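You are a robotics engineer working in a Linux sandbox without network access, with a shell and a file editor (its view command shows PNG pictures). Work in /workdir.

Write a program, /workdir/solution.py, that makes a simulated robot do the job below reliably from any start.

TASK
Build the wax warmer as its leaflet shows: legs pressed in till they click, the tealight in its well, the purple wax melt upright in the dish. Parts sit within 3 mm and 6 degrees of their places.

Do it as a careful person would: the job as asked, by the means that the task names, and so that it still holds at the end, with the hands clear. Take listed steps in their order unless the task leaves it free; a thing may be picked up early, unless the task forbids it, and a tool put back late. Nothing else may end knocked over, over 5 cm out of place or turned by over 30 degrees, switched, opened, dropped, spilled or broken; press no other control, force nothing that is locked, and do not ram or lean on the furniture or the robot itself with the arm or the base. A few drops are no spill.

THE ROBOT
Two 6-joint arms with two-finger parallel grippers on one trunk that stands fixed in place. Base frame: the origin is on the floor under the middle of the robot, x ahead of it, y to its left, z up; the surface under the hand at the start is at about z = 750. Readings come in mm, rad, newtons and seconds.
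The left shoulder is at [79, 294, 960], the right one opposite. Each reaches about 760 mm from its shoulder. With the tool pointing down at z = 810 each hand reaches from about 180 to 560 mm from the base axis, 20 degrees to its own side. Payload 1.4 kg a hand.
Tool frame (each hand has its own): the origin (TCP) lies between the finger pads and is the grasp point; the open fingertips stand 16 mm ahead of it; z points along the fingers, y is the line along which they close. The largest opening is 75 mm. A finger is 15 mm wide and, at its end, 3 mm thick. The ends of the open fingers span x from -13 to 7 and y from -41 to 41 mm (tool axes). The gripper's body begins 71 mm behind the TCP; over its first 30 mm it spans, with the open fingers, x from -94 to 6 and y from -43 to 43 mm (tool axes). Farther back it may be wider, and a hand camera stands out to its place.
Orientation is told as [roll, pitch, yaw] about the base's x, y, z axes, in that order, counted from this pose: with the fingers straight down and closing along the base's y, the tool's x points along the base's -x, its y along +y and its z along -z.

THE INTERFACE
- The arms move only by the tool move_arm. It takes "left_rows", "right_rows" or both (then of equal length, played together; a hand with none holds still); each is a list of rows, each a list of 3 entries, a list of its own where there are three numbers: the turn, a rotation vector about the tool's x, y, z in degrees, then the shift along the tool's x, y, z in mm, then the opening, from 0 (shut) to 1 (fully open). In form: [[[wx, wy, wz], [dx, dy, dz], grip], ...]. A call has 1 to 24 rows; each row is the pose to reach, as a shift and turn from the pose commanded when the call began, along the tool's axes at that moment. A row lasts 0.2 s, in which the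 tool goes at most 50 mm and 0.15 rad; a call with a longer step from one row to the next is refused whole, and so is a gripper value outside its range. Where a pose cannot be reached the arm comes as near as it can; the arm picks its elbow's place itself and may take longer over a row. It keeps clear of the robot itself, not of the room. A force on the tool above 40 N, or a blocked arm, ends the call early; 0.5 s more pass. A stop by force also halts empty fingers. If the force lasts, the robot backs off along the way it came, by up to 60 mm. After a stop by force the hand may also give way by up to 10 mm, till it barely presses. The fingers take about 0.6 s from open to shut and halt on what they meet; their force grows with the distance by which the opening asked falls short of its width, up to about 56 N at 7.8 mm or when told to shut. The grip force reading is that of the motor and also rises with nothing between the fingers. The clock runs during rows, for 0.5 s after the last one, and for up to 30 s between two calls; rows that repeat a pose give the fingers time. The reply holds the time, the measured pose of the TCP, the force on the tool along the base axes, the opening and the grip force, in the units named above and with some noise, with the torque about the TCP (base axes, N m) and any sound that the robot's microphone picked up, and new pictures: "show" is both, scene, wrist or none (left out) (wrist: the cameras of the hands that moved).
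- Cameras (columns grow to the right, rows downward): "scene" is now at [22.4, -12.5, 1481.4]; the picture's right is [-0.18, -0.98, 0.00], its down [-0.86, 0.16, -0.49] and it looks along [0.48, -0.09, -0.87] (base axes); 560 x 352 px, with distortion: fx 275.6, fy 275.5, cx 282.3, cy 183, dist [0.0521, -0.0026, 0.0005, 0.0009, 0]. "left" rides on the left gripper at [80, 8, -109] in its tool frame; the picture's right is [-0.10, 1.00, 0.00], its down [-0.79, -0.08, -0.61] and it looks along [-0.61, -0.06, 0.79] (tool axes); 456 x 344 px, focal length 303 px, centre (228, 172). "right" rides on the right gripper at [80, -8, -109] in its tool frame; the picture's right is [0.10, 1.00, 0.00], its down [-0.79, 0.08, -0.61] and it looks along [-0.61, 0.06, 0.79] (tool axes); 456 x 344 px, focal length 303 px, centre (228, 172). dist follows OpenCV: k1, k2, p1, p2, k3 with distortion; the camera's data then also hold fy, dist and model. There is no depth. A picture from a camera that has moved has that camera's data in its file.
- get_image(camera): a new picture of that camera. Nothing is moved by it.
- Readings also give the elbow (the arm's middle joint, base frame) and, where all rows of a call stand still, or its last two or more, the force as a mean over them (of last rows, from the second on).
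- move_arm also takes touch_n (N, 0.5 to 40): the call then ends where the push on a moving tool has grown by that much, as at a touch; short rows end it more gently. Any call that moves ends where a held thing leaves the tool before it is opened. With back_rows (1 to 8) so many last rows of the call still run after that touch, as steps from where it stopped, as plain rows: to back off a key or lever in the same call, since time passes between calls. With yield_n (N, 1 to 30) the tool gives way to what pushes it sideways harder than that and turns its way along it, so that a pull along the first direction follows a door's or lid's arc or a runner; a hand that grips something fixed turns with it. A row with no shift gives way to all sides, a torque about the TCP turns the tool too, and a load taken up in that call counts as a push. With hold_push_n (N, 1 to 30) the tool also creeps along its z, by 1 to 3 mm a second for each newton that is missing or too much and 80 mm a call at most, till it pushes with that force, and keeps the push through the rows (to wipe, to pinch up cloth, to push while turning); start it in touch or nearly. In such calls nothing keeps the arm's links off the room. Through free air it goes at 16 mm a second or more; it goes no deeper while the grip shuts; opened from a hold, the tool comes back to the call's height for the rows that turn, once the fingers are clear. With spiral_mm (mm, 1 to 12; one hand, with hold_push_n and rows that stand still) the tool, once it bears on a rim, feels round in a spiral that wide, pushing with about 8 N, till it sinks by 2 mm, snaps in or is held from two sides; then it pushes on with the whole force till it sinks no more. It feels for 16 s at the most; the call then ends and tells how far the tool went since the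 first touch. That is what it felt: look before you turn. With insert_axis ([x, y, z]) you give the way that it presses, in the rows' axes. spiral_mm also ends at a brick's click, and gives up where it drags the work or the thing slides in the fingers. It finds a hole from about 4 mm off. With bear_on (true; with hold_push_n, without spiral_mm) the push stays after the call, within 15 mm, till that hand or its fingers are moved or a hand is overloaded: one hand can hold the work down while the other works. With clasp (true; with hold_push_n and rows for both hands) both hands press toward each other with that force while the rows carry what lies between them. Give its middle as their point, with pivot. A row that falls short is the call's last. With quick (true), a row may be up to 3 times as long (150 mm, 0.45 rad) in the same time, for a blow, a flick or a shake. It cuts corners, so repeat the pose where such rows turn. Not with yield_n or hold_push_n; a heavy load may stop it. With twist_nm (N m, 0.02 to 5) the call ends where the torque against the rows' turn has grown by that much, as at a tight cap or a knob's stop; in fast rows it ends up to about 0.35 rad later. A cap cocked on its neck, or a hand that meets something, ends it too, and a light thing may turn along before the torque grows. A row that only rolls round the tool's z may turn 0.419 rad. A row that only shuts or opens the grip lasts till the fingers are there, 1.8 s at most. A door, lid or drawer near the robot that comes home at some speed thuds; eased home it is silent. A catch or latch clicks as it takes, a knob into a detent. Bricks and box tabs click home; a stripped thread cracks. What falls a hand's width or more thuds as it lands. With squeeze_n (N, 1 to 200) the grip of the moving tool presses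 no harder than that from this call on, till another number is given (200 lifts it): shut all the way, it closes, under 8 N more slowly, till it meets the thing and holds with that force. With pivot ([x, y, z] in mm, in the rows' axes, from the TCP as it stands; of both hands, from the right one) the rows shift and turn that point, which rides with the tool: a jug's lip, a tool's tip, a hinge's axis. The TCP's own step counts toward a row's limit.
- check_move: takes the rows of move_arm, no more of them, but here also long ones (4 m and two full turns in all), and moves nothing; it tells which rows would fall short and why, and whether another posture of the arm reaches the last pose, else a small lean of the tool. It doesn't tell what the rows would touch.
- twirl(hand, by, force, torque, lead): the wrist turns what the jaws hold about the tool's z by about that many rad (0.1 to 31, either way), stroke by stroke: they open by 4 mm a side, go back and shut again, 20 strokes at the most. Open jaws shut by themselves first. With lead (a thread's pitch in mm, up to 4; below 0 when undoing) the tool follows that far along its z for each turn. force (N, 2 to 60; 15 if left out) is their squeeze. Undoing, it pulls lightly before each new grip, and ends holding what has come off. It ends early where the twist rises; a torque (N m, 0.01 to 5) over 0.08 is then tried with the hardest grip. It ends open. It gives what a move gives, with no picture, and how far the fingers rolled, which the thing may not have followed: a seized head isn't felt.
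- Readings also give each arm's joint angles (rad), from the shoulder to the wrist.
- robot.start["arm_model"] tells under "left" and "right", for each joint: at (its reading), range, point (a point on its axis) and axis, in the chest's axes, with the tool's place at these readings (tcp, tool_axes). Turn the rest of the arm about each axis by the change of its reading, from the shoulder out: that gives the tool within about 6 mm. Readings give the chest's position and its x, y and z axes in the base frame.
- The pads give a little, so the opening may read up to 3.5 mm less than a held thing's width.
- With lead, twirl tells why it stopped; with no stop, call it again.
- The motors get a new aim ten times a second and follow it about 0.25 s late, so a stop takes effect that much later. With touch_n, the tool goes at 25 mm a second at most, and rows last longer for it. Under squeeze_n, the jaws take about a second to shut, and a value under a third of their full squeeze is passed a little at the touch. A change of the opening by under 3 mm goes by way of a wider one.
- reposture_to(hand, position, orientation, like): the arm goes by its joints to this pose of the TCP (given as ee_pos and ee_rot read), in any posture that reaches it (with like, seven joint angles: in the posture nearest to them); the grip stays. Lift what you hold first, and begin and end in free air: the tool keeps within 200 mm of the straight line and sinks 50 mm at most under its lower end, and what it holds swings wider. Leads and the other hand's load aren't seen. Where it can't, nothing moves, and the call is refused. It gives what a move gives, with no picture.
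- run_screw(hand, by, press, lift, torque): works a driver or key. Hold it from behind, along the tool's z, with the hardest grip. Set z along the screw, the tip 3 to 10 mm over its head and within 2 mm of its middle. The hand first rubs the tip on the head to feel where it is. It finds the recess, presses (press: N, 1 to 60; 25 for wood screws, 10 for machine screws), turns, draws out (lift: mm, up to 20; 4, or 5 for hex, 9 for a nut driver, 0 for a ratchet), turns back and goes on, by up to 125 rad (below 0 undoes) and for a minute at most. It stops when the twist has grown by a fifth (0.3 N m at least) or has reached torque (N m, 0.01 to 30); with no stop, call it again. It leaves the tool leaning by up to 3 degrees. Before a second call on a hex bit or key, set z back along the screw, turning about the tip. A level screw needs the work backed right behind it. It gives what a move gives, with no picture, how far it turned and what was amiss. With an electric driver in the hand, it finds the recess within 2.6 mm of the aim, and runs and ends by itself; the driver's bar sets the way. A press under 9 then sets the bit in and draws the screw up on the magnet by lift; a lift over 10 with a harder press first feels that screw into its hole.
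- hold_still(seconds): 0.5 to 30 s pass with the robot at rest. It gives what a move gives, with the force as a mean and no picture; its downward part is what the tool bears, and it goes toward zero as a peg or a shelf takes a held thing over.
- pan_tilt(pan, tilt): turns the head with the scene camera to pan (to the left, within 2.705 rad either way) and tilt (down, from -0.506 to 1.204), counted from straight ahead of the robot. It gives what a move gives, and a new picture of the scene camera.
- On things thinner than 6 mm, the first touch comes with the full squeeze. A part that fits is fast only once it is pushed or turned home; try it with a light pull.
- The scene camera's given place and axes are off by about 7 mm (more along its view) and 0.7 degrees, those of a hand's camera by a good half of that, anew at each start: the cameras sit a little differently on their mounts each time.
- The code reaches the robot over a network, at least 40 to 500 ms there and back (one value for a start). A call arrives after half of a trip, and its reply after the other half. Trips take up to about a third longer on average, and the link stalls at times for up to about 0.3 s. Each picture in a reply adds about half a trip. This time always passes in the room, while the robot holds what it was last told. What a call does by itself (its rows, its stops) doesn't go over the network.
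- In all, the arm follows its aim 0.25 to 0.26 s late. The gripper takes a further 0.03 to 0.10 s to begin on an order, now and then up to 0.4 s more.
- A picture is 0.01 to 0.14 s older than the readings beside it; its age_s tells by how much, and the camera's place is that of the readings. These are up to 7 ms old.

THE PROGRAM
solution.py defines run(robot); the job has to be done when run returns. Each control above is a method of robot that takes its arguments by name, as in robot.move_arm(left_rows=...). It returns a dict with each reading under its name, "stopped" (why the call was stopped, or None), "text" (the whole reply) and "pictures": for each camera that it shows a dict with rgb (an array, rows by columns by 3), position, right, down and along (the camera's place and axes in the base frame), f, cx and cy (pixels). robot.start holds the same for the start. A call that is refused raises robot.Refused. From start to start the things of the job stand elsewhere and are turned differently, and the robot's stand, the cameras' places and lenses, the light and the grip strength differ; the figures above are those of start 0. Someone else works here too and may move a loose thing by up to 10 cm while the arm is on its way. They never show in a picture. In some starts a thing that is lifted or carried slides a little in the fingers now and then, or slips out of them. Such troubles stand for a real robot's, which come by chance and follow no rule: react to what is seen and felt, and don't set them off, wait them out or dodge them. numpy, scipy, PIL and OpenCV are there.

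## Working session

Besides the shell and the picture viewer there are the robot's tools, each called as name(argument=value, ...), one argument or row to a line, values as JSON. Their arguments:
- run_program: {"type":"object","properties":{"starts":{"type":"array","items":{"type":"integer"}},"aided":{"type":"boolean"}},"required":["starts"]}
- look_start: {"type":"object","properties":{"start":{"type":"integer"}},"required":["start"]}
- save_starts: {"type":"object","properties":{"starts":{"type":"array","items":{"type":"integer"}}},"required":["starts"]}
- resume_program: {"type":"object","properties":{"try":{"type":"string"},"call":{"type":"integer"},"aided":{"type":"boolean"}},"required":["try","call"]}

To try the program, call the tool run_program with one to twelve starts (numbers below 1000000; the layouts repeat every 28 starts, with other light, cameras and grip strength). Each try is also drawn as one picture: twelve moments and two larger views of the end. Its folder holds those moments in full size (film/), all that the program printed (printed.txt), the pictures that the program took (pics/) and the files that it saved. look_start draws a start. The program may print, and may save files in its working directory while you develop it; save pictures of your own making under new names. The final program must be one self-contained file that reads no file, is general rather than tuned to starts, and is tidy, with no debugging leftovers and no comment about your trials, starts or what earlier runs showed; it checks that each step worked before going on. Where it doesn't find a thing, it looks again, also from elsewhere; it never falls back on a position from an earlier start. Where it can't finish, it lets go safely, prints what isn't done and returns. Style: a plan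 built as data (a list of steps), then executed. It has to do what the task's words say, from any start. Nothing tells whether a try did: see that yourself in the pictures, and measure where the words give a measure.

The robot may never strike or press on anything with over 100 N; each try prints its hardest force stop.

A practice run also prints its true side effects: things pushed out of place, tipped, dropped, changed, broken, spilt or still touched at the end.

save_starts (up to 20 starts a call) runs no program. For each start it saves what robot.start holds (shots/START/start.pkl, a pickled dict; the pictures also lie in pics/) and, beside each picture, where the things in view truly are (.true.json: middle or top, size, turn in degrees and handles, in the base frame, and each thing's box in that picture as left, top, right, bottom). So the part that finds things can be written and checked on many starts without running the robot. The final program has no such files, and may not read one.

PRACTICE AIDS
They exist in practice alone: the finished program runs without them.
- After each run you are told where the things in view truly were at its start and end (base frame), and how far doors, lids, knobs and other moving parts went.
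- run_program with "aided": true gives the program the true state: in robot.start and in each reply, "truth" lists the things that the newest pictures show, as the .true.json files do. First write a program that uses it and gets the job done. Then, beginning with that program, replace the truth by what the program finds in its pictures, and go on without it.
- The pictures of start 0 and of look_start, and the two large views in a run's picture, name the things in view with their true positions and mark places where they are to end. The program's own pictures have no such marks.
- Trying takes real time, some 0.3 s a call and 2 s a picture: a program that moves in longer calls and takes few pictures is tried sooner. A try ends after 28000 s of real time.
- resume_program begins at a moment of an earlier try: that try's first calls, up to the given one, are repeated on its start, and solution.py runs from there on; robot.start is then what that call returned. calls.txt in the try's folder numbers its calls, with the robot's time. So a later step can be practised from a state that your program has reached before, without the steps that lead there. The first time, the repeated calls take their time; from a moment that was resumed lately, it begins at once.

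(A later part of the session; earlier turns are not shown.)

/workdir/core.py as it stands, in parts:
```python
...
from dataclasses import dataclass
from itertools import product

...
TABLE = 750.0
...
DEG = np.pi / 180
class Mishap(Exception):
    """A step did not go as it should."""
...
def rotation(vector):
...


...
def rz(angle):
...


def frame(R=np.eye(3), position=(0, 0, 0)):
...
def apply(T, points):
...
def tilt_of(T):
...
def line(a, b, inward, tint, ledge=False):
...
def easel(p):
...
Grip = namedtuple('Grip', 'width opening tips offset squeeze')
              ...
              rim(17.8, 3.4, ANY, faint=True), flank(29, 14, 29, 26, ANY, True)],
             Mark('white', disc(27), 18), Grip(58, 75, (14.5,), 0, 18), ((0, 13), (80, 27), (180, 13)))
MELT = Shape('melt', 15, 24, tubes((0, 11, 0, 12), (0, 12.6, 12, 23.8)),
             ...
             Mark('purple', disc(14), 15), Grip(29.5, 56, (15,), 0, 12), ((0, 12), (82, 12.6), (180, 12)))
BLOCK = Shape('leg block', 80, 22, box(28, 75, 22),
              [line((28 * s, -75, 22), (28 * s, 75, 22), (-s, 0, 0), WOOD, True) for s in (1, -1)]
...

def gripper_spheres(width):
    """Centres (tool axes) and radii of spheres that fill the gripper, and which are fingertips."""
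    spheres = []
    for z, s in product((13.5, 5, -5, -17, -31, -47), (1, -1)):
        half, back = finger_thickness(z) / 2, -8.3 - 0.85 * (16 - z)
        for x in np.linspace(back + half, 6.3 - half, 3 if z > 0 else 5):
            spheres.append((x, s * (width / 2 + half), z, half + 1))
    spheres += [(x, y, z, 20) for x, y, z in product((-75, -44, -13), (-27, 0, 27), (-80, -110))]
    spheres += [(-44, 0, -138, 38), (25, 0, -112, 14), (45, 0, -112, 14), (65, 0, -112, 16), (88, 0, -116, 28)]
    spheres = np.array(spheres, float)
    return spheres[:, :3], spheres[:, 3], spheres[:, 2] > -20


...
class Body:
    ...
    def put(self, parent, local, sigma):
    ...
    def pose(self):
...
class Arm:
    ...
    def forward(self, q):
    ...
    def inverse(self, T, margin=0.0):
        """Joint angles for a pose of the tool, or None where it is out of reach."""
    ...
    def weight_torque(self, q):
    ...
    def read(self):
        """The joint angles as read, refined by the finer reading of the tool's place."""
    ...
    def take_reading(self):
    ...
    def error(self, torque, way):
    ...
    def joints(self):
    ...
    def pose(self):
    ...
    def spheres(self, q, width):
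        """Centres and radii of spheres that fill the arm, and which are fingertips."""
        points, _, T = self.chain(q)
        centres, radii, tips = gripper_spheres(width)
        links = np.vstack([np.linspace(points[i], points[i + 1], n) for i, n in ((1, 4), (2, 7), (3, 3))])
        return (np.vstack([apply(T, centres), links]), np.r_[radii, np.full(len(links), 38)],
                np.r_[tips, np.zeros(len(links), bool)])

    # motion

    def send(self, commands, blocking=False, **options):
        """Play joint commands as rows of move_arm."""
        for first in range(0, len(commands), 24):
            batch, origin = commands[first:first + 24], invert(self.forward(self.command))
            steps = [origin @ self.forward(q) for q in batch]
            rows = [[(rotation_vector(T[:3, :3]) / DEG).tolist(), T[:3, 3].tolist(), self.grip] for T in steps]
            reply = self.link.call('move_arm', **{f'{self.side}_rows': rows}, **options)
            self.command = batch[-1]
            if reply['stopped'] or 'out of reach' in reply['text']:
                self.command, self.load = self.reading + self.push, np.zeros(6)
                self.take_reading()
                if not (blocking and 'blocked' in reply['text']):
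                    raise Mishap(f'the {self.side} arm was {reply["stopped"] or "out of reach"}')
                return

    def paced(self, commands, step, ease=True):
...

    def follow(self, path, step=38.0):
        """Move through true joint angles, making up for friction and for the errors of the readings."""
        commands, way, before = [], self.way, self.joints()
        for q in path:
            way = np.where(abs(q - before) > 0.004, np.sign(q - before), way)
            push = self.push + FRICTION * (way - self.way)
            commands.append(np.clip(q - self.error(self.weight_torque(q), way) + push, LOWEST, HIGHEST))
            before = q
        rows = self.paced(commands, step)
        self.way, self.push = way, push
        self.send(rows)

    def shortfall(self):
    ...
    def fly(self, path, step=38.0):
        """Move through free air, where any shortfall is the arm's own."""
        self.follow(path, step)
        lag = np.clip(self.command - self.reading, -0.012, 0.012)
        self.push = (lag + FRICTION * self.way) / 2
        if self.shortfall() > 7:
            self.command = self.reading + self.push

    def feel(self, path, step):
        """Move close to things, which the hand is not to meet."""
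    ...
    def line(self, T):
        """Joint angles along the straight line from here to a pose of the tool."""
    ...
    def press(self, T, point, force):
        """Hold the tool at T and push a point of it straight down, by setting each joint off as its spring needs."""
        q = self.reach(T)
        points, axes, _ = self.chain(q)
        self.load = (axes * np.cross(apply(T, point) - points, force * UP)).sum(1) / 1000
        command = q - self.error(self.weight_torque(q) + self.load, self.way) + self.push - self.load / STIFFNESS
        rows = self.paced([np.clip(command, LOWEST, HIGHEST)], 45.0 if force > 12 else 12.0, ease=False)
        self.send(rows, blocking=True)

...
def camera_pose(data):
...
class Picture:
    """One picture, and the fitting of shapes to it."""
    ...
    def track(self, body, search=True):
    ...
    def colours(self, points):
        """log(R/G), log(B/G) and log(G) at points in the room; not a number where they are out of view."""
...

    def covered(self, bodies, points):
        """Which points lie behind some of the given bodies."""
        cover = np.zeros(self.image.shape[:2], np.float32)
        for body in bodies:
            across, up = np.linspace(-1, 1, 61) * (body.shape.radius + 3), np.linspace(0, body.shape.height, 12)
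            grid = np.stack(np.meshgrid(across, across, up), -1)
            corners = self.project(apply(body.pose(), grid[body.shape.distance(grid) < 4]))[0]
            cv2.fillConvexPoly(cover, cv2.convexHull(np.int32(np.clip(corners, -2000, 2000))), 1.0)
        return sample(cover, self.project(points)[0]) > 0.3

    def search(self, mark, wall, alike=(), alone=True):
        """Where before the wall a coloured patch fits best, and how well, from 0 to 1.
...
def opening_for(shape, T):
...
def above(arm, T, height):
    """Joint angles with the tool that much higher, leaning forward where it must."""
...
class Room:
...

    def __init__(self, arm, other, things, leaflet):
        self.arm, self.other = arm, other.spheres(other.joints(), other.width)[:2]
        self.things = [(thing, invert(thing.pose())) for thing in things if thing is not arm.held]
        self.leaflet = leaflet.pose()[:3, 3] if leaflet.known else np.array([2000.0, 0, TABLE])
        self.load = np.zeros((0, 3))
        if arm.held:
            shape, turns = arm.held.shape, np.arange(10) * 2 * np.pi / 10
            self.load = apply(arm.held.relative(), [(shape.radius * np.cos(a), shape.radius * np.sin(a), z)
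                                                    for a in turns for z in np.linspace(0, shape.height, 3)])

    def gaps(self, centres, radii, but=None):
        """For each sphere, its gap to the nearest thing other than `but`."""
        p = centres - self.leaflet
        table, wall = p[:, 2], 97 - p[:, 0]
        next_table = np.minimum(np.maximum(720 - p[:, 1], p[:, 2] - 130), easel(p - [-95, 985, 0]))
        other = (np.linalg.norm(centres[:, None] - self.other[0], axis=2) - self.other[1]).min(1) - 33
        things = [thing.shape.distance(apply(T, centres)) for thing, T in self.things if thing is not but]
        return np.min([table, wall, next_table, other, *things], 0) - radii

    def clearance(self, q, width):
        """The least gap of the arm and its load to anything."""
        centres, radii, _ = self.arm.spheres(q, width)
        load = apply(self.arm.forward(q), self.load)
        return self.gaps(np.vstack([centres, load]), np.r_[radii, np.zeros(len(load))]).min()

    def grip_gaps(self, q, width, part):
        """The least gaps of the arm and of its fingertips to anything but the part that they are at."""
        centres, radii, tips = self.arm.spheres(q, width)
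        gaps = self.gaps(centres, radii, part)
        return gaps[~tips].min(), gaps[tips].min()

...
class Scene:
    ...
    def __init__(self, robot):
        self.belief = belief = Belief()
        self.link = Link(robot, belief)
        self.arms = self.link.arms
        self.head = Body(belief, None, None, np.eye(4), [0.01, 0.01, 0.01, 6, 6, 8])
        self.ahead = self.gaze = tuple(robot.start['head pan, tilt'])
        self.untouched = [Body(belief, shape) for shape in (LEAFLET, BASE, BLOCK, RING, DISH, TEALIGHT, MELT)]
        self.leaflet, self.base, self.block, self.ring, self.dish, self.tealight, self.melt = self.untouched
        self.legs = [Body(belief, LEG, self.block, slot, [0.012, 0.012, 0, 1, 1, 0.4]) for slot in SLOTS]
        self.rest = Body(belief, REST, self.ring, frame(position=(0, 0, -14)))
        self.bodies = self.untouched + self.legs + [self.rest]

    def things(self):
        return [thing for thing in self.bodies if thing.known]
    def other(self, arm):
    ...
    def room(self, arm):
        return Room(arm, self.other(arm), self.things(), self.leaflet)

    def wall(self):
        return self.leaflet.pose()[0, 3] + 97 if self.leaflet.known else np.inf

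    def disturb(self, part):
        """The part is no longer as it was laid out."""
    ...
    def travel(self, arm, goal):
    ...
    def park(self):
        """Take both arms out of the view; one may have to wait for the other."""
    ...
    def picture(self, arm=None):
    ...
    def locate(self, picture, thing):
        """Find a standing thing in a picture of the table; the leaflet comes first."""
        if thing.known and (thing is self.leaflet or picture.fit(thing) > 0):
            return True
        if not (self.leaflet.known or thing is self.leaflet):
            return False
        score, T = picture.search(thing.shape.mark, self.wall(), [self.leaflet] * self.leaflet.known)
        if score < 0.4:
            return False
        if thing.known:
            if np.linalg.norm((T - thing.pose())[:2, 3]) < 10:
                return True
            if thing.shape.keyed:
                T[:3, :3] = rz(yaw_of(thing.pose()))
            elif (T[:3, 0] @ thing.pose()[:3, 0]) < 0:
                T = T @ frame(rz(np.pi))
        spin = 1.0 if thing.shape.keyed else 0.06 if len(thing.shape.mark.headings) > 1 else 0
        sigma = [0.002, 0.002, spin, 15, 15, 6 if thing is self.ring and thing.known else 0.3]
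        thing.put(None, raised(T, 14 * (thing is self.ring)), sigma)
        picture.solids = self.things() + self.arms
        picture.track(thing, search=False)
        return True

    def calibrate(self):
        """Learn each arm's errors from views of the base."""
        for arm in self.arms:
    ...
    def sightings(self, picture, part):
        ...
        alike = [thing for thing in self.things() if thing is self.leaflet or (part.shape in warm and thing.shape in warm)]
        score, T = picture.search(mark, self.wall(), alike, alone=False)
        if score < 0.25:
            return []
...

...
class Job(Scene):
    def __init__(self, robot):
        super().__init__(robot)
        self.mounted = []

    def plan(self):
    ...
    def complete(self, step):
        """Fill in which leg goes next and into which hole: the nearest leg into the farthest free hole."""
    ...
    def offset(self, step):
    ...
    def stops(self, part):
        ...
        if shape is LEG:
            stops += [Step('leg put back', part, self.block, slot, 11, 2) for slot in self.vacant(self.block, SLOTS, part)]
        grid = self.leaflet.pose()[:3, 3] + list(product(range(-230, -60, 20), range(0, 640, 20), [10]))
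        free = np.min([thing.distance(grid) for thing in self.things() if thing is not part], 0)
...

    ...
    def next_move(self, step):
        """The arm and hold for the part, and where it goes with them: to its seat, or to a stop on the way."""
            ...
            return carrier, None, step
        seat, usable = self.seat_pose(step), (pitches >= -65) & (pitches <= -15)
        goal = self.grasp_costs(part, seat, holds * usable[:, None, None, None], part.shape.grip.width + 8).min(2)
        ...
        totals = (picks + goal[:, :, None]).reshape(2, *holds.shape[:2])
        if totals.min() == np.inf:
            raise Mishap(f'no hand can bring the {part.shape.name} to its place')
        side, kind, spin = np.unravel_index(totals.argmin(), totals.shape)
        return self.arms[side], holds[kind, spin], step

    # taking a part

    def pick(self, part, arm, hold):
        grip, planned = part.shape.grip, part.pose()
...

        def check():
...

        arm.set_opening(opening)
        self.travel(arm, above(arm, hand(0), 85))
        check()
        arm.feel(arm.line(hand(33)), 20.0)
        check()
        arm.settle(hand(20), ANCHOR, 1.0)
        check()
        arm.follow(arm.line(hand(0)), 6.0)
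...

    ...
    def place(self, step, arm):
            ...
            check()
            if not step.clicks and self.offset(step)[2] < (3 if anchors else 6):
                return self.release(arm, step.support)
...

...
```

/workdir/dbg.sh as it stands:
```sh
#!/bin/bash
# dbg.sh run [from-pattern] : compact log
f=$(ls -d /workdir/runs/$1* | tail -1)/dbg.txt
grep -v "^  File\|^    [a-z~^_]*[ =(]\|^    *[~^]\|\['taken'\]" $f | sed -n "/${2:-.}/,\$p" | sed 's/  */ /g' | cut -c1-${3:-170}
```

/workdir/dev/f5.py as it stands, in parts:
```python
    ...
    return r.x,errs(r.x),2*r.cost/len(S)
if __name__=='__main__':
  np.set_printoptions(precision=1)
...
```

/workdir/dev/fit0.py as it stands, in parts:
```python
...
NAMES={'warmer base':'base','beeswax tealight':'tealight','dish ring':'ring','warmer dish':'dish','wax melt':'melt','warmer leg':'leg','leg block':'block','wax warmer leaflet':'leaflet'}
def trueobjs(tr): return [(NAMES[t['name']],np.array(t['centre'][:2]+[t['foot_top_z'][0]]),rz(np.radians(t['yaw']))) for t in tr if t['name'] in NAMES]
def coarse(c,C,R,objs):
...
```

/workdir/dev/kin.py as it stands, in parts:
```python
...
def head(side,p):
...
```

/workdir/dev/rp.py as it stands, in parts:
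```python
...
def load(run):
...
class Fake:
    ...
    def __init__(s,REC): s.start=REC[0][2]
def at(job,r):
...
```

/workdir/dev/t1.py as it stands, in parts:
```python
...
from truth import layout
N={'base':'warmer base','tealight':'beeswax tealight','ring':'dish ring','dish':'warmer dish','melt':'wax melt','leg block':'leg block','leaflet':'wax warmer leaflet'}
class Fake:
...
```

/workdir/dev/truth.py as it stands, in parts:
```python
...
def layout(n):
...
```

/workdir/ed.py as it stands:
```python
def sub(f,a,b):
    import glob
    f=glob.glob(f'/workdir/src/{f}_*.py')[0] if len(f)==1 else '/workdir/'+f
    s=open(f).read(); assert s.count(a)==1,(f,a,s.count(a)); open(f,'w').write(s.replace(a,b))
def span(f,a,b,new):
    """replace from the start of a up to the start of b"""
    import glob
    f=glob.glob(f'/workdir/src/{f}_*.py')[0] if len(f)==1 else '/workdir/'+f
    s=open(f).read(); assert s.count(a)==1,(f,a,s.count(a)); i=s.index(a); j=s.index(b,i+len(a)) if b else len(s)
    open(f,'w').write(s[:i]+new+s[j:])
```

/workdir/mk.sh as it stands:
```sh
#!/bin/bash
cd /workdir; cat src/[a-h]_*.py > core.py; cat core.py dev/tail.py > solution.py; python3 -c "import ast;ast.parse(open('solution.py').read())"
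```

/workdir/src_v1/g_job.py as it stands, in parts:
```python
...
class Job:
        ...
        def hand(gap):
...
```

```bash
cd /workdir && python3 show.py 022_start12 1 2 159 171 raw && cp v/a.png v/b.png && python3 show.py 022_start8 1 2 399 412 raw && python3 -c "
import cv2,numpy as np
a,b=cv2.imread('v/b.png'),cv2.imread('v/a.png'); cv2.imwrite('v/a.png',np.vstack([a,b]))"
```

```text
(no output)
```

View /workdir/v/a.png

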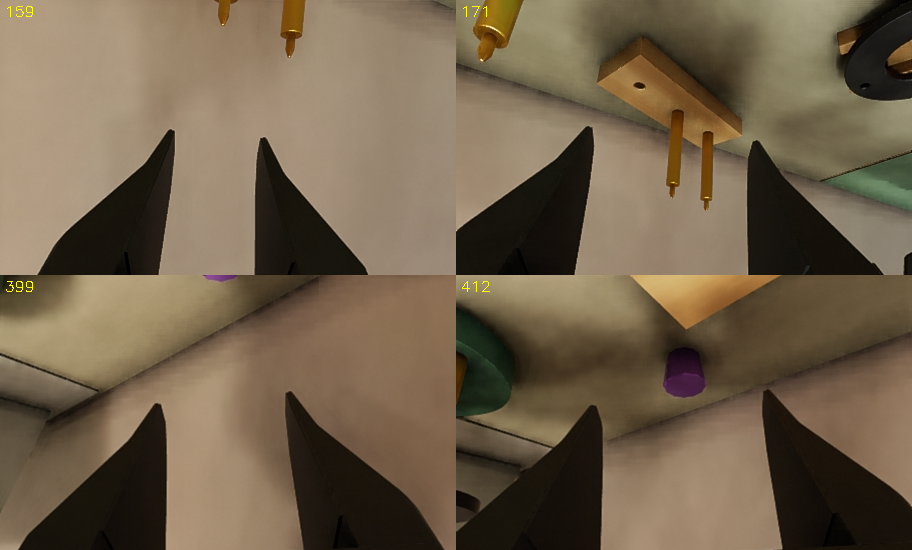

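```bash
cd /workdir && cat > /tmp/w.py <<'E'
import sys; sys.path.insert(0,'/workdir/dev')
from rp import *
import os
for run in ['021_start4','021_start5','020_start1','020_start2','018_start0']+[f'022_start{i}' for i in (3,6,7,8,9,10,11,12)]:
    REC=load(run); job=Job(Fake(REC))
    r=[r for n,kw,r in REC if n=='get_image' and kw['camera']=='scene'][0]
    tr={t['name']:t['centre'] for n,kw,rr in REC if isinstance(rr,dict) for t in rr.get('truth',[])}
    if 'ball mould leaflet' not in tr: continue
    lf=tr['wax warmer leaflet']; wall=tr['ball mould leaflet'][0]+203
    d=r['pictures']['scene']; job.head.local=camera_pose(d); P=Picture(d,job.head,[])
    xs=np.arange(-48,49,6)
    x,y=np.meshgrid(wall+xs,lf[1]+np.arange(240,700,5),indexing='ij')
    c=np.nanmedian(P.colours(np.stack([x,y,0*x+TABLE],-1)),1)
    print(run,int(wall-lf[0]),'RG',np.round(100*(c[:,0]-c[0,0])).astype(int),'G',np.round(100*(c[:,2]-c[0,2])).astype(int)[4:13])
E
python3 /tmp/w.py
```

```text
021_start4 97 RG [0 1 1 1 1 1 1 3 7 8 8 8 8 8 8 8 8] G [-20 -28 -33 -43 -49 -38 -23 -13  -9]
021_start5 116 RG [0 0 0 1 1 2 2 3 3 3 3 6 8 9 9 8 8] G [ -4  -8 -14 -20 -27 -34 -40 -49 -51]
020_start1 107 RG [0 1 1 1 2 2 2 4 8 8 8 8 7 7 6 6 6] G [-21 -28 -33 -42 -48 -37 -25 -15 -10]
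020_start2 98 RG [0 0 0 0 1 1 1 1 1 2 3 6 8 9 8 8 8] G [ -4  -8 -13 -20 -28 -34 -40 -48 -43]
018_start0 119 RG [0 0 1 1 1 1 4 7 7 7 7 7 6 6 6 6 6] G [-27 -33 -41 -44 -33 -19 -11  -5  -2]
022_start3 98 RG [0 0 0 0 0 1 3 5 7 7 7 7 6 6 6 6 6] G [-20 -27 -27 -25 -23 -15  -7  -2   1]
022_start6 100 RG [0 0 1 1 1 1 1 1 3 8 9 9 8 8 7 8 7] G [-16 -23 -31 -37 -46 -54 -39 -23 -15]
022_start7 102 RG [0 1 1 2 2 3 3 3 5 8 9 9 8 8 7 7 7] G [-14 -21 -29 -33 -42 -46 -39 -26 -15]
022_start8 97 RG [0 0 1 2 2 2 2 5 8 8 8 8 7 6 6 6 6] G [-23 -30 -35 -48 -47 -33 -20 -13  -9]
022_start9 100 RG [0 0 1 1 1 2 3 6 8 9 9 8 8 7 7 7 6] G [-21 -27 -34 -39 -37 -29 -20 -11  -7]
022_start10 169 RG [0 0 1 1 1 1 1 2 5 7 8 8 7 7 7 6 6] G [-18 -27 -33 -39 -48 -45 -37 -26 -17]
022_start11 122 RG [0 0 1 1 1 1 2 5 7 7 7 6 6 6 6 6 5] G [-23 -29 -36 -47 -51 -46 -36 -26 -19]
022_start12 105 RG [0 0 0 0 0 0 1 1 1 1 3 7 8 9 9 9 8] G [ -6 -10 -15 -22 -28 -34 -42 -48 -43]
```

```bash
cd /workdir && ./dbg.sh 022_start9 "GRASP dish" 150 | sed -n '19,75p'
```

```text
 #364 l n2 p [ 196.9 532.2 1059.8] F [0 0 0] w 74.9 
 #365 l n24 p [ 456.9 17.8 1132.8] F [-2 1 -3] w 74.9 
 #366 l n12 p [405.8 -77.9 966.6] F [ 2 -2 1] w 74.9 
 pic #368 r base(15 87 d1.0) dish(149 96 d0.7)
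 pic #369 l base(62 87 d3.7) dish(59 73 d1.1)
 = off [-4.4 -1.5 31. ] tilt 1.1 in hand [ 6.5 0.1 27.2] -25.3
 #370 r n1 p [ 464.5 -226.2 890.1] F [-1 0 -1] w 56.0 
 #371 r n3 p [ 465.6 -223.1 881.8] F [ 0 -2 0] w 56.0 
 #372 r n5 p [ 464.8 -227.5 881. ] F [-2 0 -1] w 56.0 
 #373 r n5 p [ 463.9 -224.3 880.2] F [-1 1 0] w 56.0 
 #374 r n5 p [ 466.8 -225.2 885.7] F [-2 0 1] w 56.0 
 pic #376 r base(7 100 d0.0) dish(149 95 d0.2)
 pic #377 l base(63 82 d0.1) dish(60 63 d0.3)
 = off [ 2.3 -0.5 20.5] tilt 0.5 in hand [ 6.5 0.1 27.3] -25.3
 #378 r n5 p [ 465.4 -226.8 882.7] F [ 0 0 -1] w 56.0 
 #379 r n5 p [ 462.4 -225.3 878.7] F [0 1 1] w 56.0 
 #380 r n6 p [ 467.8 -225.4 884.7] F [1 0 0] w 56.0 
 #381 r n5 p [ 464.6 -226.3 883.1] F [0 1 0] w 56.0 
 pic #383 r base(10 100 d0.6) dish(149 95 d0.3)
 pic #384 l base(64 84 d0.3) dish(58 58 d0.5)
 = off [-0.1 -0. 17.4] tilt 0.3 in hand [ 6.3 0.1 27.5] -25.1
 #385 r n9 p [ 466. -226.4 869.1] F [-1 0 5] w 56.0 
 #386 r n1 p [ 465.4 -225.1 868.9] F [-2 0 3] w 56.0 
 #387 r n1 p [ 465.4 -226. 869.6] F [ 0 -1 0] w 56.0 
 pic #389 r base(17 94 d0.5) dish(150 93 d0.0)
 pic #390 l base(64 83 d0.2) dish(57 63 d0.4)
 = off [ 0.8 -0.4 3.8] tilt 0.4 in hand [ 6.4 0.1 27.4] -25.1
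 #391 r n4 p [ 464.6 -226.7 890.2] F [ 0 0 -2] w 56.0 
 #392 r n4 p [ 464.4 -225. 881. ] F [0 0 0] w 56.0 
 #393 r n5 p [ 463.8 -225.5 883.9] F [-1 0 0] w 56.0 
 #394 r n5 p [ 467.3 -225.2 883. ] F [0 1 0] w 56.0 
 #395 r n5 p [ 464.6 -225.7 880.8] F [ 0 1 -1] w 56.0 
 pic #397 r base(12 100 d0.3) dish(149 96 d0.2)
 pic #398 l base(65 83 d0.2) dish(58 72 d0.3)
 = off [ 0. 0.4 15.2] tilt 0.2 in hand [ 6.3 0.1 27.4] -25.2
 #399 r n8 p [ 465. -226.1 869.2] F [0 0 2] w 56.0 
 #400 r n1 p [ 464.7 -226. 868.9] F [-1 -1 3] w 56.0 
 #401 r n1 p [ 464.9 -226. 869.3] F [-1 0 0] w 56.0 
 pic #403 r base(17 94 d0.1) dish(150 92 d0.0)
 pic #404 l base(66 85 d0.1) dish(57 66 d0.3)
 = off [-0. 0.3 3.8] tilt 0.2 in hand [ 6.5 0.1 27.3] -25.1
 #405 r n4 p [ 463.7 -225.4 891. ] F [0 0 0] w 56.0 
 #406 r n3 p [ 465.8 -226. 880.9] F [ 0 0 -1] w 56.0 
 #407 r n5 p [ 465. -224.3 882.7] F [ 1 -1 0] w 56.0 
 #408 r n5 p [ 463.8 -225.3 882.2] F [1 0 1] w 56.0 
 #409 r n5 p [ 465.5 -226.1 883.1] F [0 0 0] w 56.0 
 pic #411 r base(10 100 d0.8) dish(150 95 d0.6)
 pic #412 l base(67 85 d0.2) dish(59 78 d0.4)
 = off [ 1.3 -0.3 17.3] tilt 0.2 in hand [ 6.2 0.1 27.6] -25.1
 #413 r n5 p [ 463.6 -226.4 882. ] F [0 0 0] w 56.0 
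 #414 r n5 p [ 464.1 -225.1 882.4] F [ 2 0 -1] w 56.0 
 #415 r n5 p [ 464.5 -226.1 884.8] F [0 1 0] w 56.0 
 #416 r n3 p [ 464.2 -226. 880.6] F [ 1 1 -1] w 56.0 
 pic #418 r base(13 100 d0.3) dish(150 95 d0.0)
 pic #419 l base(67 85 d0.1) dish(59 78 d0.1)
 = off [-0. -0.6 14.8] tilt 0.4 in hand [ 6.2 0.2 27.6] -25.2
 #420 r n8 p [ 465.5 -226.5 869.3] F [0 0 4] w 56.0 
```

```bash
cd /workdir && ./dbg.sh 022_start7 . 210 | grep -B22 -A8 -m1 "MISHAP.*blocked"; ./dbg.sh 022_start7 . 210 | grep -B7 -A1 "MISHAP.*blocked" | tail -9
```

```text
 #327 l n2 p [ 192.8 536.2 1060.4] F [ 0 -1 0] w 74.7 
 #328 l n20 p [317.5 185.6 858.7] F [-1 0 0] w 74.7 
 pic #330 l ring(148 96 d1.6) ring(192 90 d0.3)
 #331 l n8 p [ 311.3 189.3 1061.8] F [-1 0 -1] w 74.7 
 #332 l n18 p [ 191.2 538.4 1058.8] F [ 1 0 -1] w 74.7 
GRASP ring on the legs right pitch 25 h 18 head 71 q [ 1.1 1. 1.2 0.6 1.5 -0.1] to [507.3 -27.5 847. ] cpu 188
pick cpu 188
 #333 r n2 p [ 213.1 -551. 1069.1] F [0 0 0] w 48.0 
 #334 r n24 p [ 492.2 -65.7 1103.6] F [1 0 0] w 48.0 
 #335 r n20 p [290.9 224.7 895.9] F [0 0 1] w 48.0 
 pic #337 r ring(108 95 d6.1)
 #338 r n4 p [294.2 230.4 844.4] F [-1 -2 1] w 48.0 
 pic #340 r ring(173 90 d1.0)
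 #341 r n3 p [300.4 228.9 831.3] F [0 0 1] w 48.0 
 #342 r n7 p [300. 230.2 830.5] F [1 3 0] w 48.0 
 #343 r n6 p [298.8 229.2 829.6] F [0 1 1] w 48.0 
 pic #345 r ring(201 87 d2.0)
 #346 r n5 p [295.4 229.5 810.1] F [0 0 0] w 48.0 
 pic #348 r ring(196 82 d2.0)
 #349 r n2 p [294. 230.8 808.5] F [0 0 0] w 26.7 
place cpu 194
 #350 r n5 p [290.2 222.4 831.3] F [-1 -1 -1] w 26.7 stopped in row 5 (right hand): the arm was blocked; the commanded pose is now the measured one 
MISHAP the right arm was stopped in row 5 (right hand): the arm was blocked; the commanded pose is now the measured one
back_off cpu 194
 #351 r n7 p [287.1 215.4 886.9] F [-1 0 -2] w 26.7 stopped in row 7 (right hand): the arm was blocked; the commanded pose is now the measured one 
MISHAP the right arm was stopped in row 7 (right hand): the arm was blocked; the commanded pose is now the measured one
back_off cpu 194
 #352 r n7 p [285.9 211.8 950.8] F [ 1 1 -1] w 26.7 
survey cpu 194
 #353 r n11 p [ 180.1 -35.4 1070.7] F [ 0 -1 -2] w 26.7 lag [-12 12 -33 22 -12 -17]
 #354 r n24 p [ 238.6 -532.6 1063.4] F [ 0 1 -2] w 26.7 
 pic #348 r ring(196 82 d2.0)
 #349 r n2 p [294. 230.8 808.5] F [0 0 0] w 26.7 
place cpu 194
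 #350 r n5 p [290.2 222.4 831.3] F [-1 -1 -1] w 26.7 stopped in row 5 (right hand): the arm was blocked; the commanded pose is now the measured one 
MISHAP the right arm was stopped in row 5 (right hand): the arm was blocked; the commanded pose is now the measured one
back_off cpu 194
 #351 r n7 p [287.1 215.4 886.9] F [-1 0 -2] w 26.7 stopped in row 7 (right hand): the arm was blocked; the commanded pose is now the measured one 
MISHAP the right arm was stopped in row 7 (right hand): the arm was blocked; the commanded pose is now the measured one
back_off cpu 194
```

```bash
cd /workdir && python3 show.py 022_start9 3 2 384:130,20,330,190 390:130,20,330,190 389:120,20,320,190 && python3 - <<'E'
import sys; sys.path.insert(0,'/workdir/dev')
from rp import *
REC=load('022_start9')
for i in (383,389,403): print([ (t['name'],t['centre'],t['tilt']) for t in REC[i][2]['truth'] if t['name'] in('warmer dish','dish ring','warmer base')])
REC=load('022_start7')
for i in (349,350,351,352): print(REC[i][2]['right_joint angles'],REC[i][2]['right_elbow'],REC[i][2]['right_moment'],np.array(REC[i][1]['right_rows'][-1][1]),REC[i][2]['left_joint angles'])
print(REC[350][2]['text'][:300])
E
```

```text
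[('warmer base', [468.0, -224.0, 761.0], 0), ('dish ring', [469.0, -224.0, 851.0], 0), ('warmer dish', [468.0, -224.0, 871.0], 0)]
[('warmer base', [468.0, -224.0, 761.0], 0), ('dish ring', [469.0, -224.0, 851.0], 0), ('warmer dish', [469.0, -224.0, 858.0], 0)]
[('warmer base', [468.0, -224.0, 761.0], 0), ('dish ring', [469.0, -224.0, 851.0], 0), ('warmer dish', [468.0, -223.0, 858.0], 0)]
[1.154, 0.967, 0.0, 1.166, 0.391, 1.541, -0.096] [155.0, -83.7, 1110.2] [-0.02, -0.01, 0.01] [0. 0. 0.] [-1.082, -0.091, 0.0, 1.59, 1.316, 1.564, 0.054]
[1.152, 0.934, 0.0, 1.119, 0.515, 1.536, -0.096] [154.8, -89.6, 1116.3] [0.0, 0.03, -0.05] [-26.1    0.24 -34.68] [-1.082, -0.091, 0.0, 1.59, 1.316, 1.564, 0.054]
[1.152, 0.885, 0.0, 0.972, 0.74, 1.532, -0.096] [152.5, -95.5, 1127.4] [0.05, 0.05, 0.0] [-35.42  -0.98 -60.55] [-1.082, -0.091, 0.0, 1.59, 1.316, 1.564, 0.054]
[1.15, 0.805, 0.0, 0.881, 0.859, 1.532, -0.098] [143.7, -107.8, 1140.8] [0.01, 0.01, -0.02] [-32.75  -0.47 -61.24] [-1.082, -0.091, 0.0, 1.59, 1.316, 1.564, 0.054]
time_s: 805.4
left_ee_pos: [190.8, 538.1, 1058.9]
left_ee_rot: [-0.026, -0.326, 1.14]
left_force: [0.8, -0.4, -0.5]
left_moment: [0.03, -0.01, 0.0]
left_gripper_width: 74.7
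left_finger_force: 0.0
left_joint angles: [-1.082, -0.091, 0.0, 1.59, 1.316, 1.564, 0.054]
left_elbow: [58.6, 296.6, 1220.5]
ri
```

View /workdir/v/a.png

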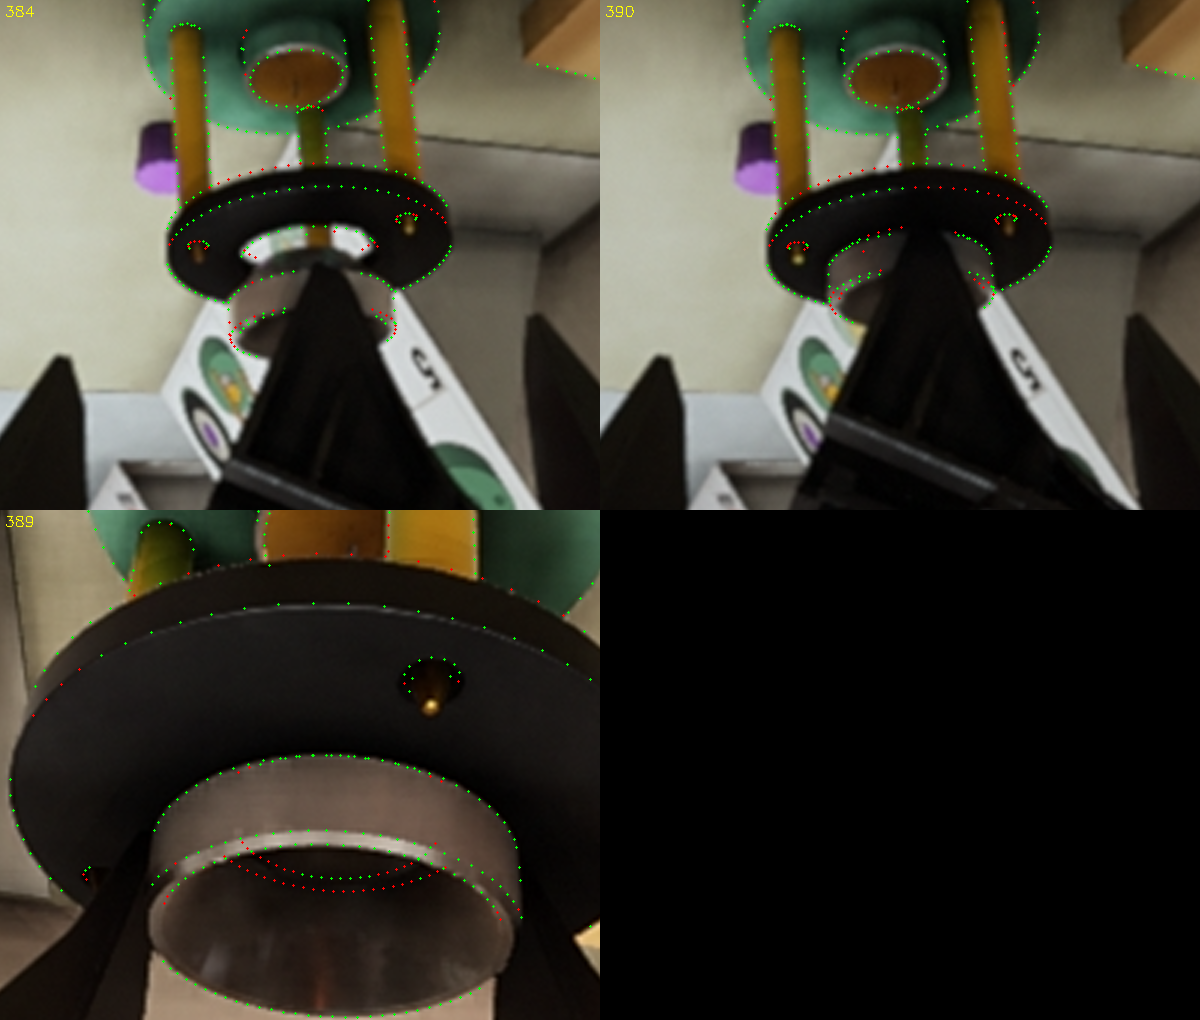

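```bash
cd /workdir && python3 - <<'E'
import sys; sys.path.insert(0,'/workdir/dev')
from rp import *
np.set_printoptions(precision=3)
REC=load('022_start7'); job=Job(Fake(REC)); arm=job.arms[1]
for i in (350,351,352):
    at(job,REC[i-1][2]); T0=arm.forward(arm.reading); print('from',arm.reading, 'tau',arm.weight_torque(arm.reading), REC[i-1][2]['time_s'])
    for w,d,g in REC[i][1]['right_rows']:
        print('   ',arm.inverse(T0@frame(rotation(np.array(w)*DEG),d)),np.round(w,1))
    at(job,REC[i][2]); print('got',arm.reading,REC[i][2]['time_s'], [ (t['name'],t['centre'],t['tilt']) for t in REC[i][2].get('truth',[]) if 'ring' in t['name']])
E
```

```text
from [ 1.154  0.967  1.166  0.391  1.541 -0.096] tau [ 0.    12.914  5.802  0.85   0.01   0.001] 803.1
    [ 1.155  0.958  1.158  0.405  1.54  -0.097] [-0.1 -0.2 -0.1]
    [ 1.155  0.945  1.146  0.427  1.538 -0.097] [-0.2 -0.4 -0.1]
    [ 1.156  0.928  1.131  0.452  1.535 -0.098] [-0.3 -0.7 -0.2]
    [ 1.156  0.916  1.116  0.48   1.535 -0.098] [-0.3 -0.7 -0.2]
    [ 1.156  0.907  1.106  0.499  1.535 -0.098] [-0.3 -0.7 -0.2]
got [ 1.153  0.933  1.119  0.515  1.536 -0.096] 805.4 [('dish ring', [347.0, 170.0, 791.0], 2), ('ring rest', [355.0, 175.0, 757.0], 0), ('clamp ring', [100.0, 535.0, 767.0], 0)]
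from [ 1.153  0.933  1.119  0.515  1.536 -0.096] tau [ 0.    12.806  5.865  0.795  0.012  0.001] 805.4
    [ 1.153  0.925  1.107  0.536  1.536 -0.096] [-0.  0.  0.]
    [ 1.153  0.913  1.091  0.564  1.536 -0.096] [-0.   0.1  0. ]
    [ 1.153  0.9    1.066  0.603  1.536 -0.096] [-0.   0.1  0. ]
    [ 1.153  0.889  1.033  0.647  1.536 -0.096] [-0.   0.1  0. ]
    [ 1.153  0.881  0.999  0.689  1.536 -0.096] [-0.  0.  0.]
    [ 1.153  0.875  0.973  0.721  1.536 -0.096] [-0.  0.  0.]
    [ 1.153  0.87   0.953  0.745  1.536 -0.095] [-0.  0.  0.]
got [ 1.152  0.886  0.972  0.74   1.532 -0.096] 808.1 [('dish ring', [343.0, 164.0, 848.0], 4), ('ring rest', [355.0, 175.0, 757.0], 0), ('clamp ring', [100.0, 535.0, 767.0], 0)]
from [ 1.152  0.886  0.972  0.74   1.532 -0.096] tau [ 0.    12.658  5.97   0.755  0.014  0.001] 808.1
    [ 1.152  0.883  0.949  0.766  1.532 -0.096] [-0.  0.  0.]
    [ 1.152  0.88   0.919  0.8    1.532 -0.096] [-0.   0.1  0. ]
    [ 1.152  0.88   0.871  0.848  1.532 -0.096] [-0.   0.1  0. ]
    [ 1.152  0.863  0.853  0.87   1.532 -0.096] [ 0.  -0.7 -0. ]
    [ 1.152  0.831  0.871  0.86   1.532 -0.096] [ 0.2 -2.  -0.1]
    [ 1.152  0.807  0.885  0.853  1.531 -0.096] [ 0.3 -3.1 -0.1]
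    [ 1.152  0.788  0.895  0.847  1.531 -0.096] [ 0.3 -3.9 -0.2]
got [ 1.151  0.805  0.881  0.859  1.532 -0.098] 810.3 [('dish ring', [342.0, 163.0, 910.0], 1), ('ring rest', [355.0, 175.0, 757.0], 0), ('clamp ring', [100.0, 535.0, 767.0], 0)]
```

```bash
cd /workdir && python3 - <<'E'
from ed import *
sub('a',"from itertools import product","from functools import lru_cache\nfrom itertools import product")
sub('b',"def gripper_spheres(width):","@lru_cache(64)\ndef gripper_spheres(width):")
sub('b',"Grip(58, 75, (14.5,), 0, 18)","Grip(58, 75, (16.5,), 0, 18)")
sub('d',"""    # motion

    def send(self, commands, blocking=False, **options):
        \"\"\"Play joint commands as rows of move_arm.\"\"\"
""","""    def trunk_gap(self, q, width):
        \"\"\"The gap between the gripper and the robot's deck, shoulder and neck, going by the readings.\"\"\"
        centres, radii, _ = gripper_spheres(width)
        x, y, z = apply(self.forward(q - self.error(self.torque, self.way)), centres).T
        deck = np.max([x - 168, abs(y) - 440, z - 856], 0)
        posts = np.minimum(np.hypot(x - 60, abs(y) - 300) - 70, np.hypot(x, y) - 50)
        return (np.minimum(deck, posts) - np.where(radii < 30, np.minimum(radii, 14), radii + 9)).min()

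    # motion

    def send(self, commands, leeway=0.0, **options):
        \"\"\"Play joint commands as rows of move_arm. The arm may stall within `leeway` of their end.\"\"\"
""")
sub('d',"""                self.command, self.load = self.reading + self.push, np.zeros(6)
                self.take_reading()
                if not (blocking and 'blocked' in reply['text']):
                    raise Mishap(f'the {self.side} arm was {reply["stopped"] or "out of reach"}')
                return
""","""                self.command = commands[-1]
                stalled = 'blocked' in reply['text'] and self.shortfall() < leeway
                self.command, self.load = self.reading + self.push, np.zeros(6)
                self.take_reading()
                if not stalled:
                    raise Mishap(f'the {self.side} arm was {reply["stopped"] or "out of reach"}')
                return
""")
sub('d',"def follow(self, path, step=38.0):","def follow(self, path, step, leeway=0.0):")
sub('d',"        self.send(rows)\n","        self.send(rows, leeway)\n")
sub('d',"""        self.follow(path, step)
        lag =""","""        self.follow(path, step, 35.0)
        lag =""")
sub('d',"self.send(rows, blocking=True)","self.send(rows, np.inf)")
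# room
sub('f',"""    def __init__(self, arm, other, things, leaflet):
        self.arm, self.other = arm, other.spheres(other.joints(), other.width)[:2]
""","""    def __init__(self, arm, other, things, corner):
        self.arm, self.other, self.corner = arm, other.spheres(other.joints(), other.width)[:2], corner
""")
sub('f',"""        self.leaflet = leaflet.pose()[:3, 3] if leaflet.known else np.array([2000.0, 0, TABLE])
""","")
sub('f',"""        p = centres - self.leaflet
        table, wall = p[:, 2], 97 - p[:, 0]
        next_table = np.minimum(np.maximum(720 - p[:, 1], p[:, 2] - 130), easel(p - [-95, 985, 0]))
""","""        p = centres - self.corner
        table, wall = p[:, 2], -p[:, 0]
        next_table = np.minimum(np.maximum(720 - p[:, 1], p[:, 2] - 130), easel(p - [-200, 985, 0]))
""")
sub('f',"""        return self.gaps(np.vstack([centres, load]), np.r_[radii, np.zeros(len(load))]).min()
""","""        gap = self.gaps(np.vstack([centres, load]), np.r_[radii, np.zeros(len(load))]).min()
        return min(gap, self.arm.trunk_gap(q, width) + 10)
""")
sub('f',"return gaps[~tips].min(), gaps[tips].min()","return min(gaps[~tips].min(), self.arm.trunk_gap(q, width)), gaps[tips].min()")
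sub('g',"""self.things(), self.leaflet)

    def wall(self):
        return self.leaflet.pose()[0, 3] + 97 if self.leaflet.known else np.inf
""","""self.things(), self.corner())

    def corner(self):
        \"\"\"The foot of the wall behind the leaflet.\"\"\"
        return self.leaflet.pose()[:3, 3] + [self.wall_gap, 0, 0] if self.leaflet.known else np.array([2000, 0, TABLE])
""")
sub('g',"""        self.bodies = self.untouched + self.legs + [self.rest]
""","""        self.bodies = self.untouched + self.legs + [self.rest]
        self.wall_gap = 97.0
""")
sub('g',"picture.search(thing.shape.mark, self.wall(),","picture.search(thing.shape.mark, self.corner()[0],")
sub('g',"picture.search(mark, self.wall(),","picture.search(mark, self.corner()[0],")
sub('g',"""        picture.track(thing, search=False)
        return True
""","""        picture.track(thing, search=False)
        if thing is self.leaflet:
            self.wall_gap = picture.wall_behind(thing.pose()[:3, 3])
        return True
""")
sub('e',"""    def covered(self, bodies, points):""","""    def wall_behind(self, leaflet):
        \"\"\"How far behind the leaflet's middle the wall stands: a dark line runs along its foot.\"\"\"
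        gaps = np.arange(96, 220, 2.0)
        grid = leaflet + np.stack(np.meshgrid(gaps, np.arange(240, 700, 5), [0], indexing='ij'), -1)[:, :, 0]
        return gaps[np.median(np.nan_to_num(self.colours(grid)[..., 2], nan=9.0), 1).argmin()]

    def covered(self, bodies, points):""")
sub('h',"self.leaflet.pose()[:3, 3] + list(product(range(-230, -60, 20),","self.corner() + list(product(range(-330, -150, 20),")
sub('h',"(pitches <= -15)","(pitches <= 10)")
sub('h',"""        self.travel(arm, above(arm, hand(0), 85))
        check()
""","""        self.travel(arm, above(arm, hand(0), 85))
        in_view = np.interp(np.pi - tilt_of(hand(0)), np.array([25, 35, 55]) * DEG, (85, 62, 45))
        if in_view < 80:
            arm.feel(arm.line(hand(in_view)), 20.0)
        check()
""")
sub('h',"self.offset(step)[2] < (3 if anchors else 6)","self.offset(step)[2] < (max(step.depth / 2, 3) if anchors else 6)")
sub('h',"""        self.mounted = []
""","""        self.mounted, self.tried = [], []
""")
sub('h',"""        if totals.min() == np.inf:
            raise Mishap(f'no hand can bring the {part.shape.name} to its place')
        side, kind, spin = np.unravel_index(totals.argmin(), totals.shape)
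""","""        if totals.min() == np.inf:
            raise Mishap(f'no hand can bring the {part.shape.name} to its place')
        turns = (part.pose() @ holds)[..., :3, :3]
        for old, side, R in self.tried:
            totals[side] += 15 * (old is part) * ((turns * R).sum((-1, -2)) > 2.9)
        side, kind, spin = np.unravel_index(totals.argmin(), totals.shape)
        self.tried.append((part, side, turns[kind, spin]))
""")
E
./mk.sh; cat > dev/plans.py <<'E'
# offline: the grasp chosen for each step in each layout, from true poses
import sys,time; sys.path.insert(0,'/workdir/dev')
from rp import *
import truth
print(open('/workdir/dev/truth.py').read())
E
python3 dev/plans.py; ls shots dev
```

```text
import json,glob
def layout(n):
    out=[]
    for f in sorted(glob.glob(f'/workdir/shots/{n%28}/pics/*.true.json')):
        d=json.load(open(f)); d=d if isinstance(d,list) else d.get('things',d)
        for t in d:
            if not any(o['name']==t['name'] and o['centre']==t['centre'] for o in out): out.append(t)
    return out

dev:
ana.py
e1.py
e2.py
e3.py
e4.py
e5.py
e6.py
f1.py
f2.py
f3.py
f4.py
f5.py
f6.py
fit0.py
fits.pkl
fits2.pkl
g1.py
g2.py
g3.py
k0.py
kin.py
lib0.py
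lib1.py
plans.py
r1.py
rp.py
t1.py
tail.py
truth.py
x1.py
x1a.py

shots:
0
1
10
11
12
13
14
15
16
17
2
3
4
5
6
7
8
9
```

```bash
cd /workdir && cat > dev/plans.py <<'E'
# offline: the grasp chosen for each step in each layout, from true poses
import sys,time; sys.path.insert(0,'/workdir/dev')
from rp import *
import truth
START=pickle.load(open('/workdir/shots/0/start.pkl','rb'))
class F:
    Refused=RuntimeError; start=START
def setup(n, shift=(0,0)):
    job=Job(F); tr={t['name']:t for t in truth.layout(n)}
    for a in job.arms: a.reading=a.command=a.park.copy()
    names={'wax warmer leaflet':(job.leaflet,90),'warmer base':(job.base,0),'leg block':(job.block,90),'dish ring':(job.ring,0),'warmer dish':(job.dish,0),'beeswax tealight':(job.tealight,0),'wax melt':(job.melt,0)}
    for k,(b,dy) in names.items():
        t=tr.get(k)
        if t is None: return None
        b.put(None,frame(rz((t['yaw']+dy)*DEG),(t['centre'][0]+shift[0],t['centre'][1]+shift[1],t['foot_top_z'][0])),np.zeros(6))
    pb=tr.get('pin block') or tr.get('wick pin')
    job.wall_gap=max(pb['centre'][0]+411-tr['wax warmer leaflet']['centre'][0],96) if pb else 100
    return job
def go(n,shift=(0,0)):
    job=setup(n,shift)
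    if not job: print(n,'incomplete'); return
    out=[]
    for step in job.plan():
        step=job.complete(step); job.disturb(step.part)
        try:
            arm,hold,move=job.next_move(step); H=step.part.pose()@hold; q=arm.inverse(H)
            out.append(f"{'' if move is step else 'VIA '}{arm.side[0]}{-round(np.arctan2(hold[2,0],-hold[2,2])/DEG)} e{q[2]:.1f} g{min(job.room(arm).grip_gaps(q,opening_for(step.part.shape,step.part.pose()),step.part)[0],99):.0f}")
        except Mishap as m: out.append('FAIL')
        step.part.put(step.support,step.seat,np.zeros(6)); job.mounted.append(step.part)
    print(n,shift,' | '.join(out),flush=True)
if __name__=='__main__':
    for n in map(int,sys.argv[1:]): go(n)
E
(python3 dev/plans.py 0 1 2 3 4 5 6 7 8 > /tmp/a.txt & python3 dev/plans.py 9 10 11 12 13 14 15 16 17 > /tmp/b.txt; wait; cat /tmp/a.txt /tmp/b.txt)
```

```text
Still running in the background as job /tmp/bash_jobs.1000/6d50dd624a9d (pid 4363).
```

```bash
cat /tmp/a.txt /tmp/b.txt; top -bn1 | head -12 | tail -6; env | grep -i thread
```

```text
0 (0, 0) l30 e1.9 g43 | l40 e1.9 g23 | l35 e1.5 g25 | l25 e1.7 g49 | l30 e2.4 g38 | r35 e2.7 g34 | l30 e1.6 g51
1 (0, 0) r25 e2.5 g30 | l40 e2.0 g26 | l45 e1.9 g31 | r30 e1.1 g44 | r25 e1.5 g39 | r25 e2.6 g33 | r25 e2.5 g38
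2 (0, 0) r25 e2.3 g44 | l45 e2.1 g31 | l40 e1.8 g26 | l30 e1.2 g38 | r25 e1.6 g39 | r25 e2.2 g51 | r25 e2.3 g34
3 (0, 0) r25 e2.4 g44 | r40 e1.1 g26 | r50 e1.0 g25 | l55 e1.1 g36 | r25 e1.5 g39 | r25 e2.0 g52 | r25 e2.4 g52
4 (0, 0) l25 e1.3 g28 | r35 e1.0 g25 | l35 e1.2 g25 | l25 e1.9 g42 | l25 e2.5 g39 | r25 e2.4 g29 | r25 e2.6 g31
5 (0, 0) r25 e2.3 g44 | r25 e1.0 g26 | r35 e1.2 g25 | l30 e1.9 g42 | r25 e1.5 g39 | r25 e2.5 g53 | l35 e1.4 g26
6 (0, 0) r-10 e2.5 g23 | r30 e1.1 g25 | l40 e2.5 g23 | l25 e2.3 g70 | l25 e2.4 g36 | r10 e2.6 g13 | l25 e2.2 g27
9 (0, 0) r25 e2.4 g32 | r35 e1.0 g19 | r30 e1.0 g20 | r25 e1.1 g24 | r25 e1.6 g38 | r25 e2.4 g54 | r30 e1.9 g26
10 (0, 0) l25 e1.2 g27 | l40 e1.0 g20 | l35 e1.2 g26 | r35 e1.0 g26 | l25 e2.2 g39 | r25 e2.6 g29 | r25 e2.6 g26
11 (0, 0) r25 e2.3 g44 | r55 e1.0 g23 | r50 e1.0 g22 | r45 e1.1 g27 | r25 e1.4 g39 | r25 e2.2 g54 | r25 e2.1 g52
12 incomplete
13 (0, 0) l25 e1.2 g38 | r35 e1.4 g25 | r35 e1.1 g25 | l25 e2.1 g42 | r25 e1.3 g39 | l30 e1.7 g23 | l25 e2.0 g30
14 (0, 0) r25 e1.8 g27 | l35 e1.0 g19 | l25 e1.0 g37 | l40 e1.1 g32 | l25 e2.3 g39 | r25 e2.2 g54 | r25 e2.3 g52
15 incomplete
16 (0, 0) r25 e2.1 g44 | l35 e1.3 g29 | l30 e1.4 g42 | l25 e1.6 g42 | r25 e1.1 g39 | r25 e2.4 g54 | r25 e2.0 g30
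17 (0, 0) l30 e1.3 g24 | r35 e1.7 g25 | r40 e1.6 g30 | l25 e2.0 g42 | l35 e2.5 g36 | r25 e2.6 g25 | l35 e1.5 g18
  PID USER      PR  NI    VIRT    RES    SHR S  %CPU  %MEM     TIME+ COMMAND
 4367 agent     20   0  335912  57948  30440 R  87.0   1.4   9:32.83 python3.13
    1 root      10 -10   62904  11872   9196 S   4.6   0.3   0:32.98 process_a+
    2 root      20   0       0      0      0 S   0.0   0.0   0:00.00 kthreadd
    3 root      20   0       0      0      0 S   0.0   0.0   0:00.00 pool_work+
    4 root       0 -20       0      0      0 I   0.0   0.0   0:00.00 kworker/R+
```

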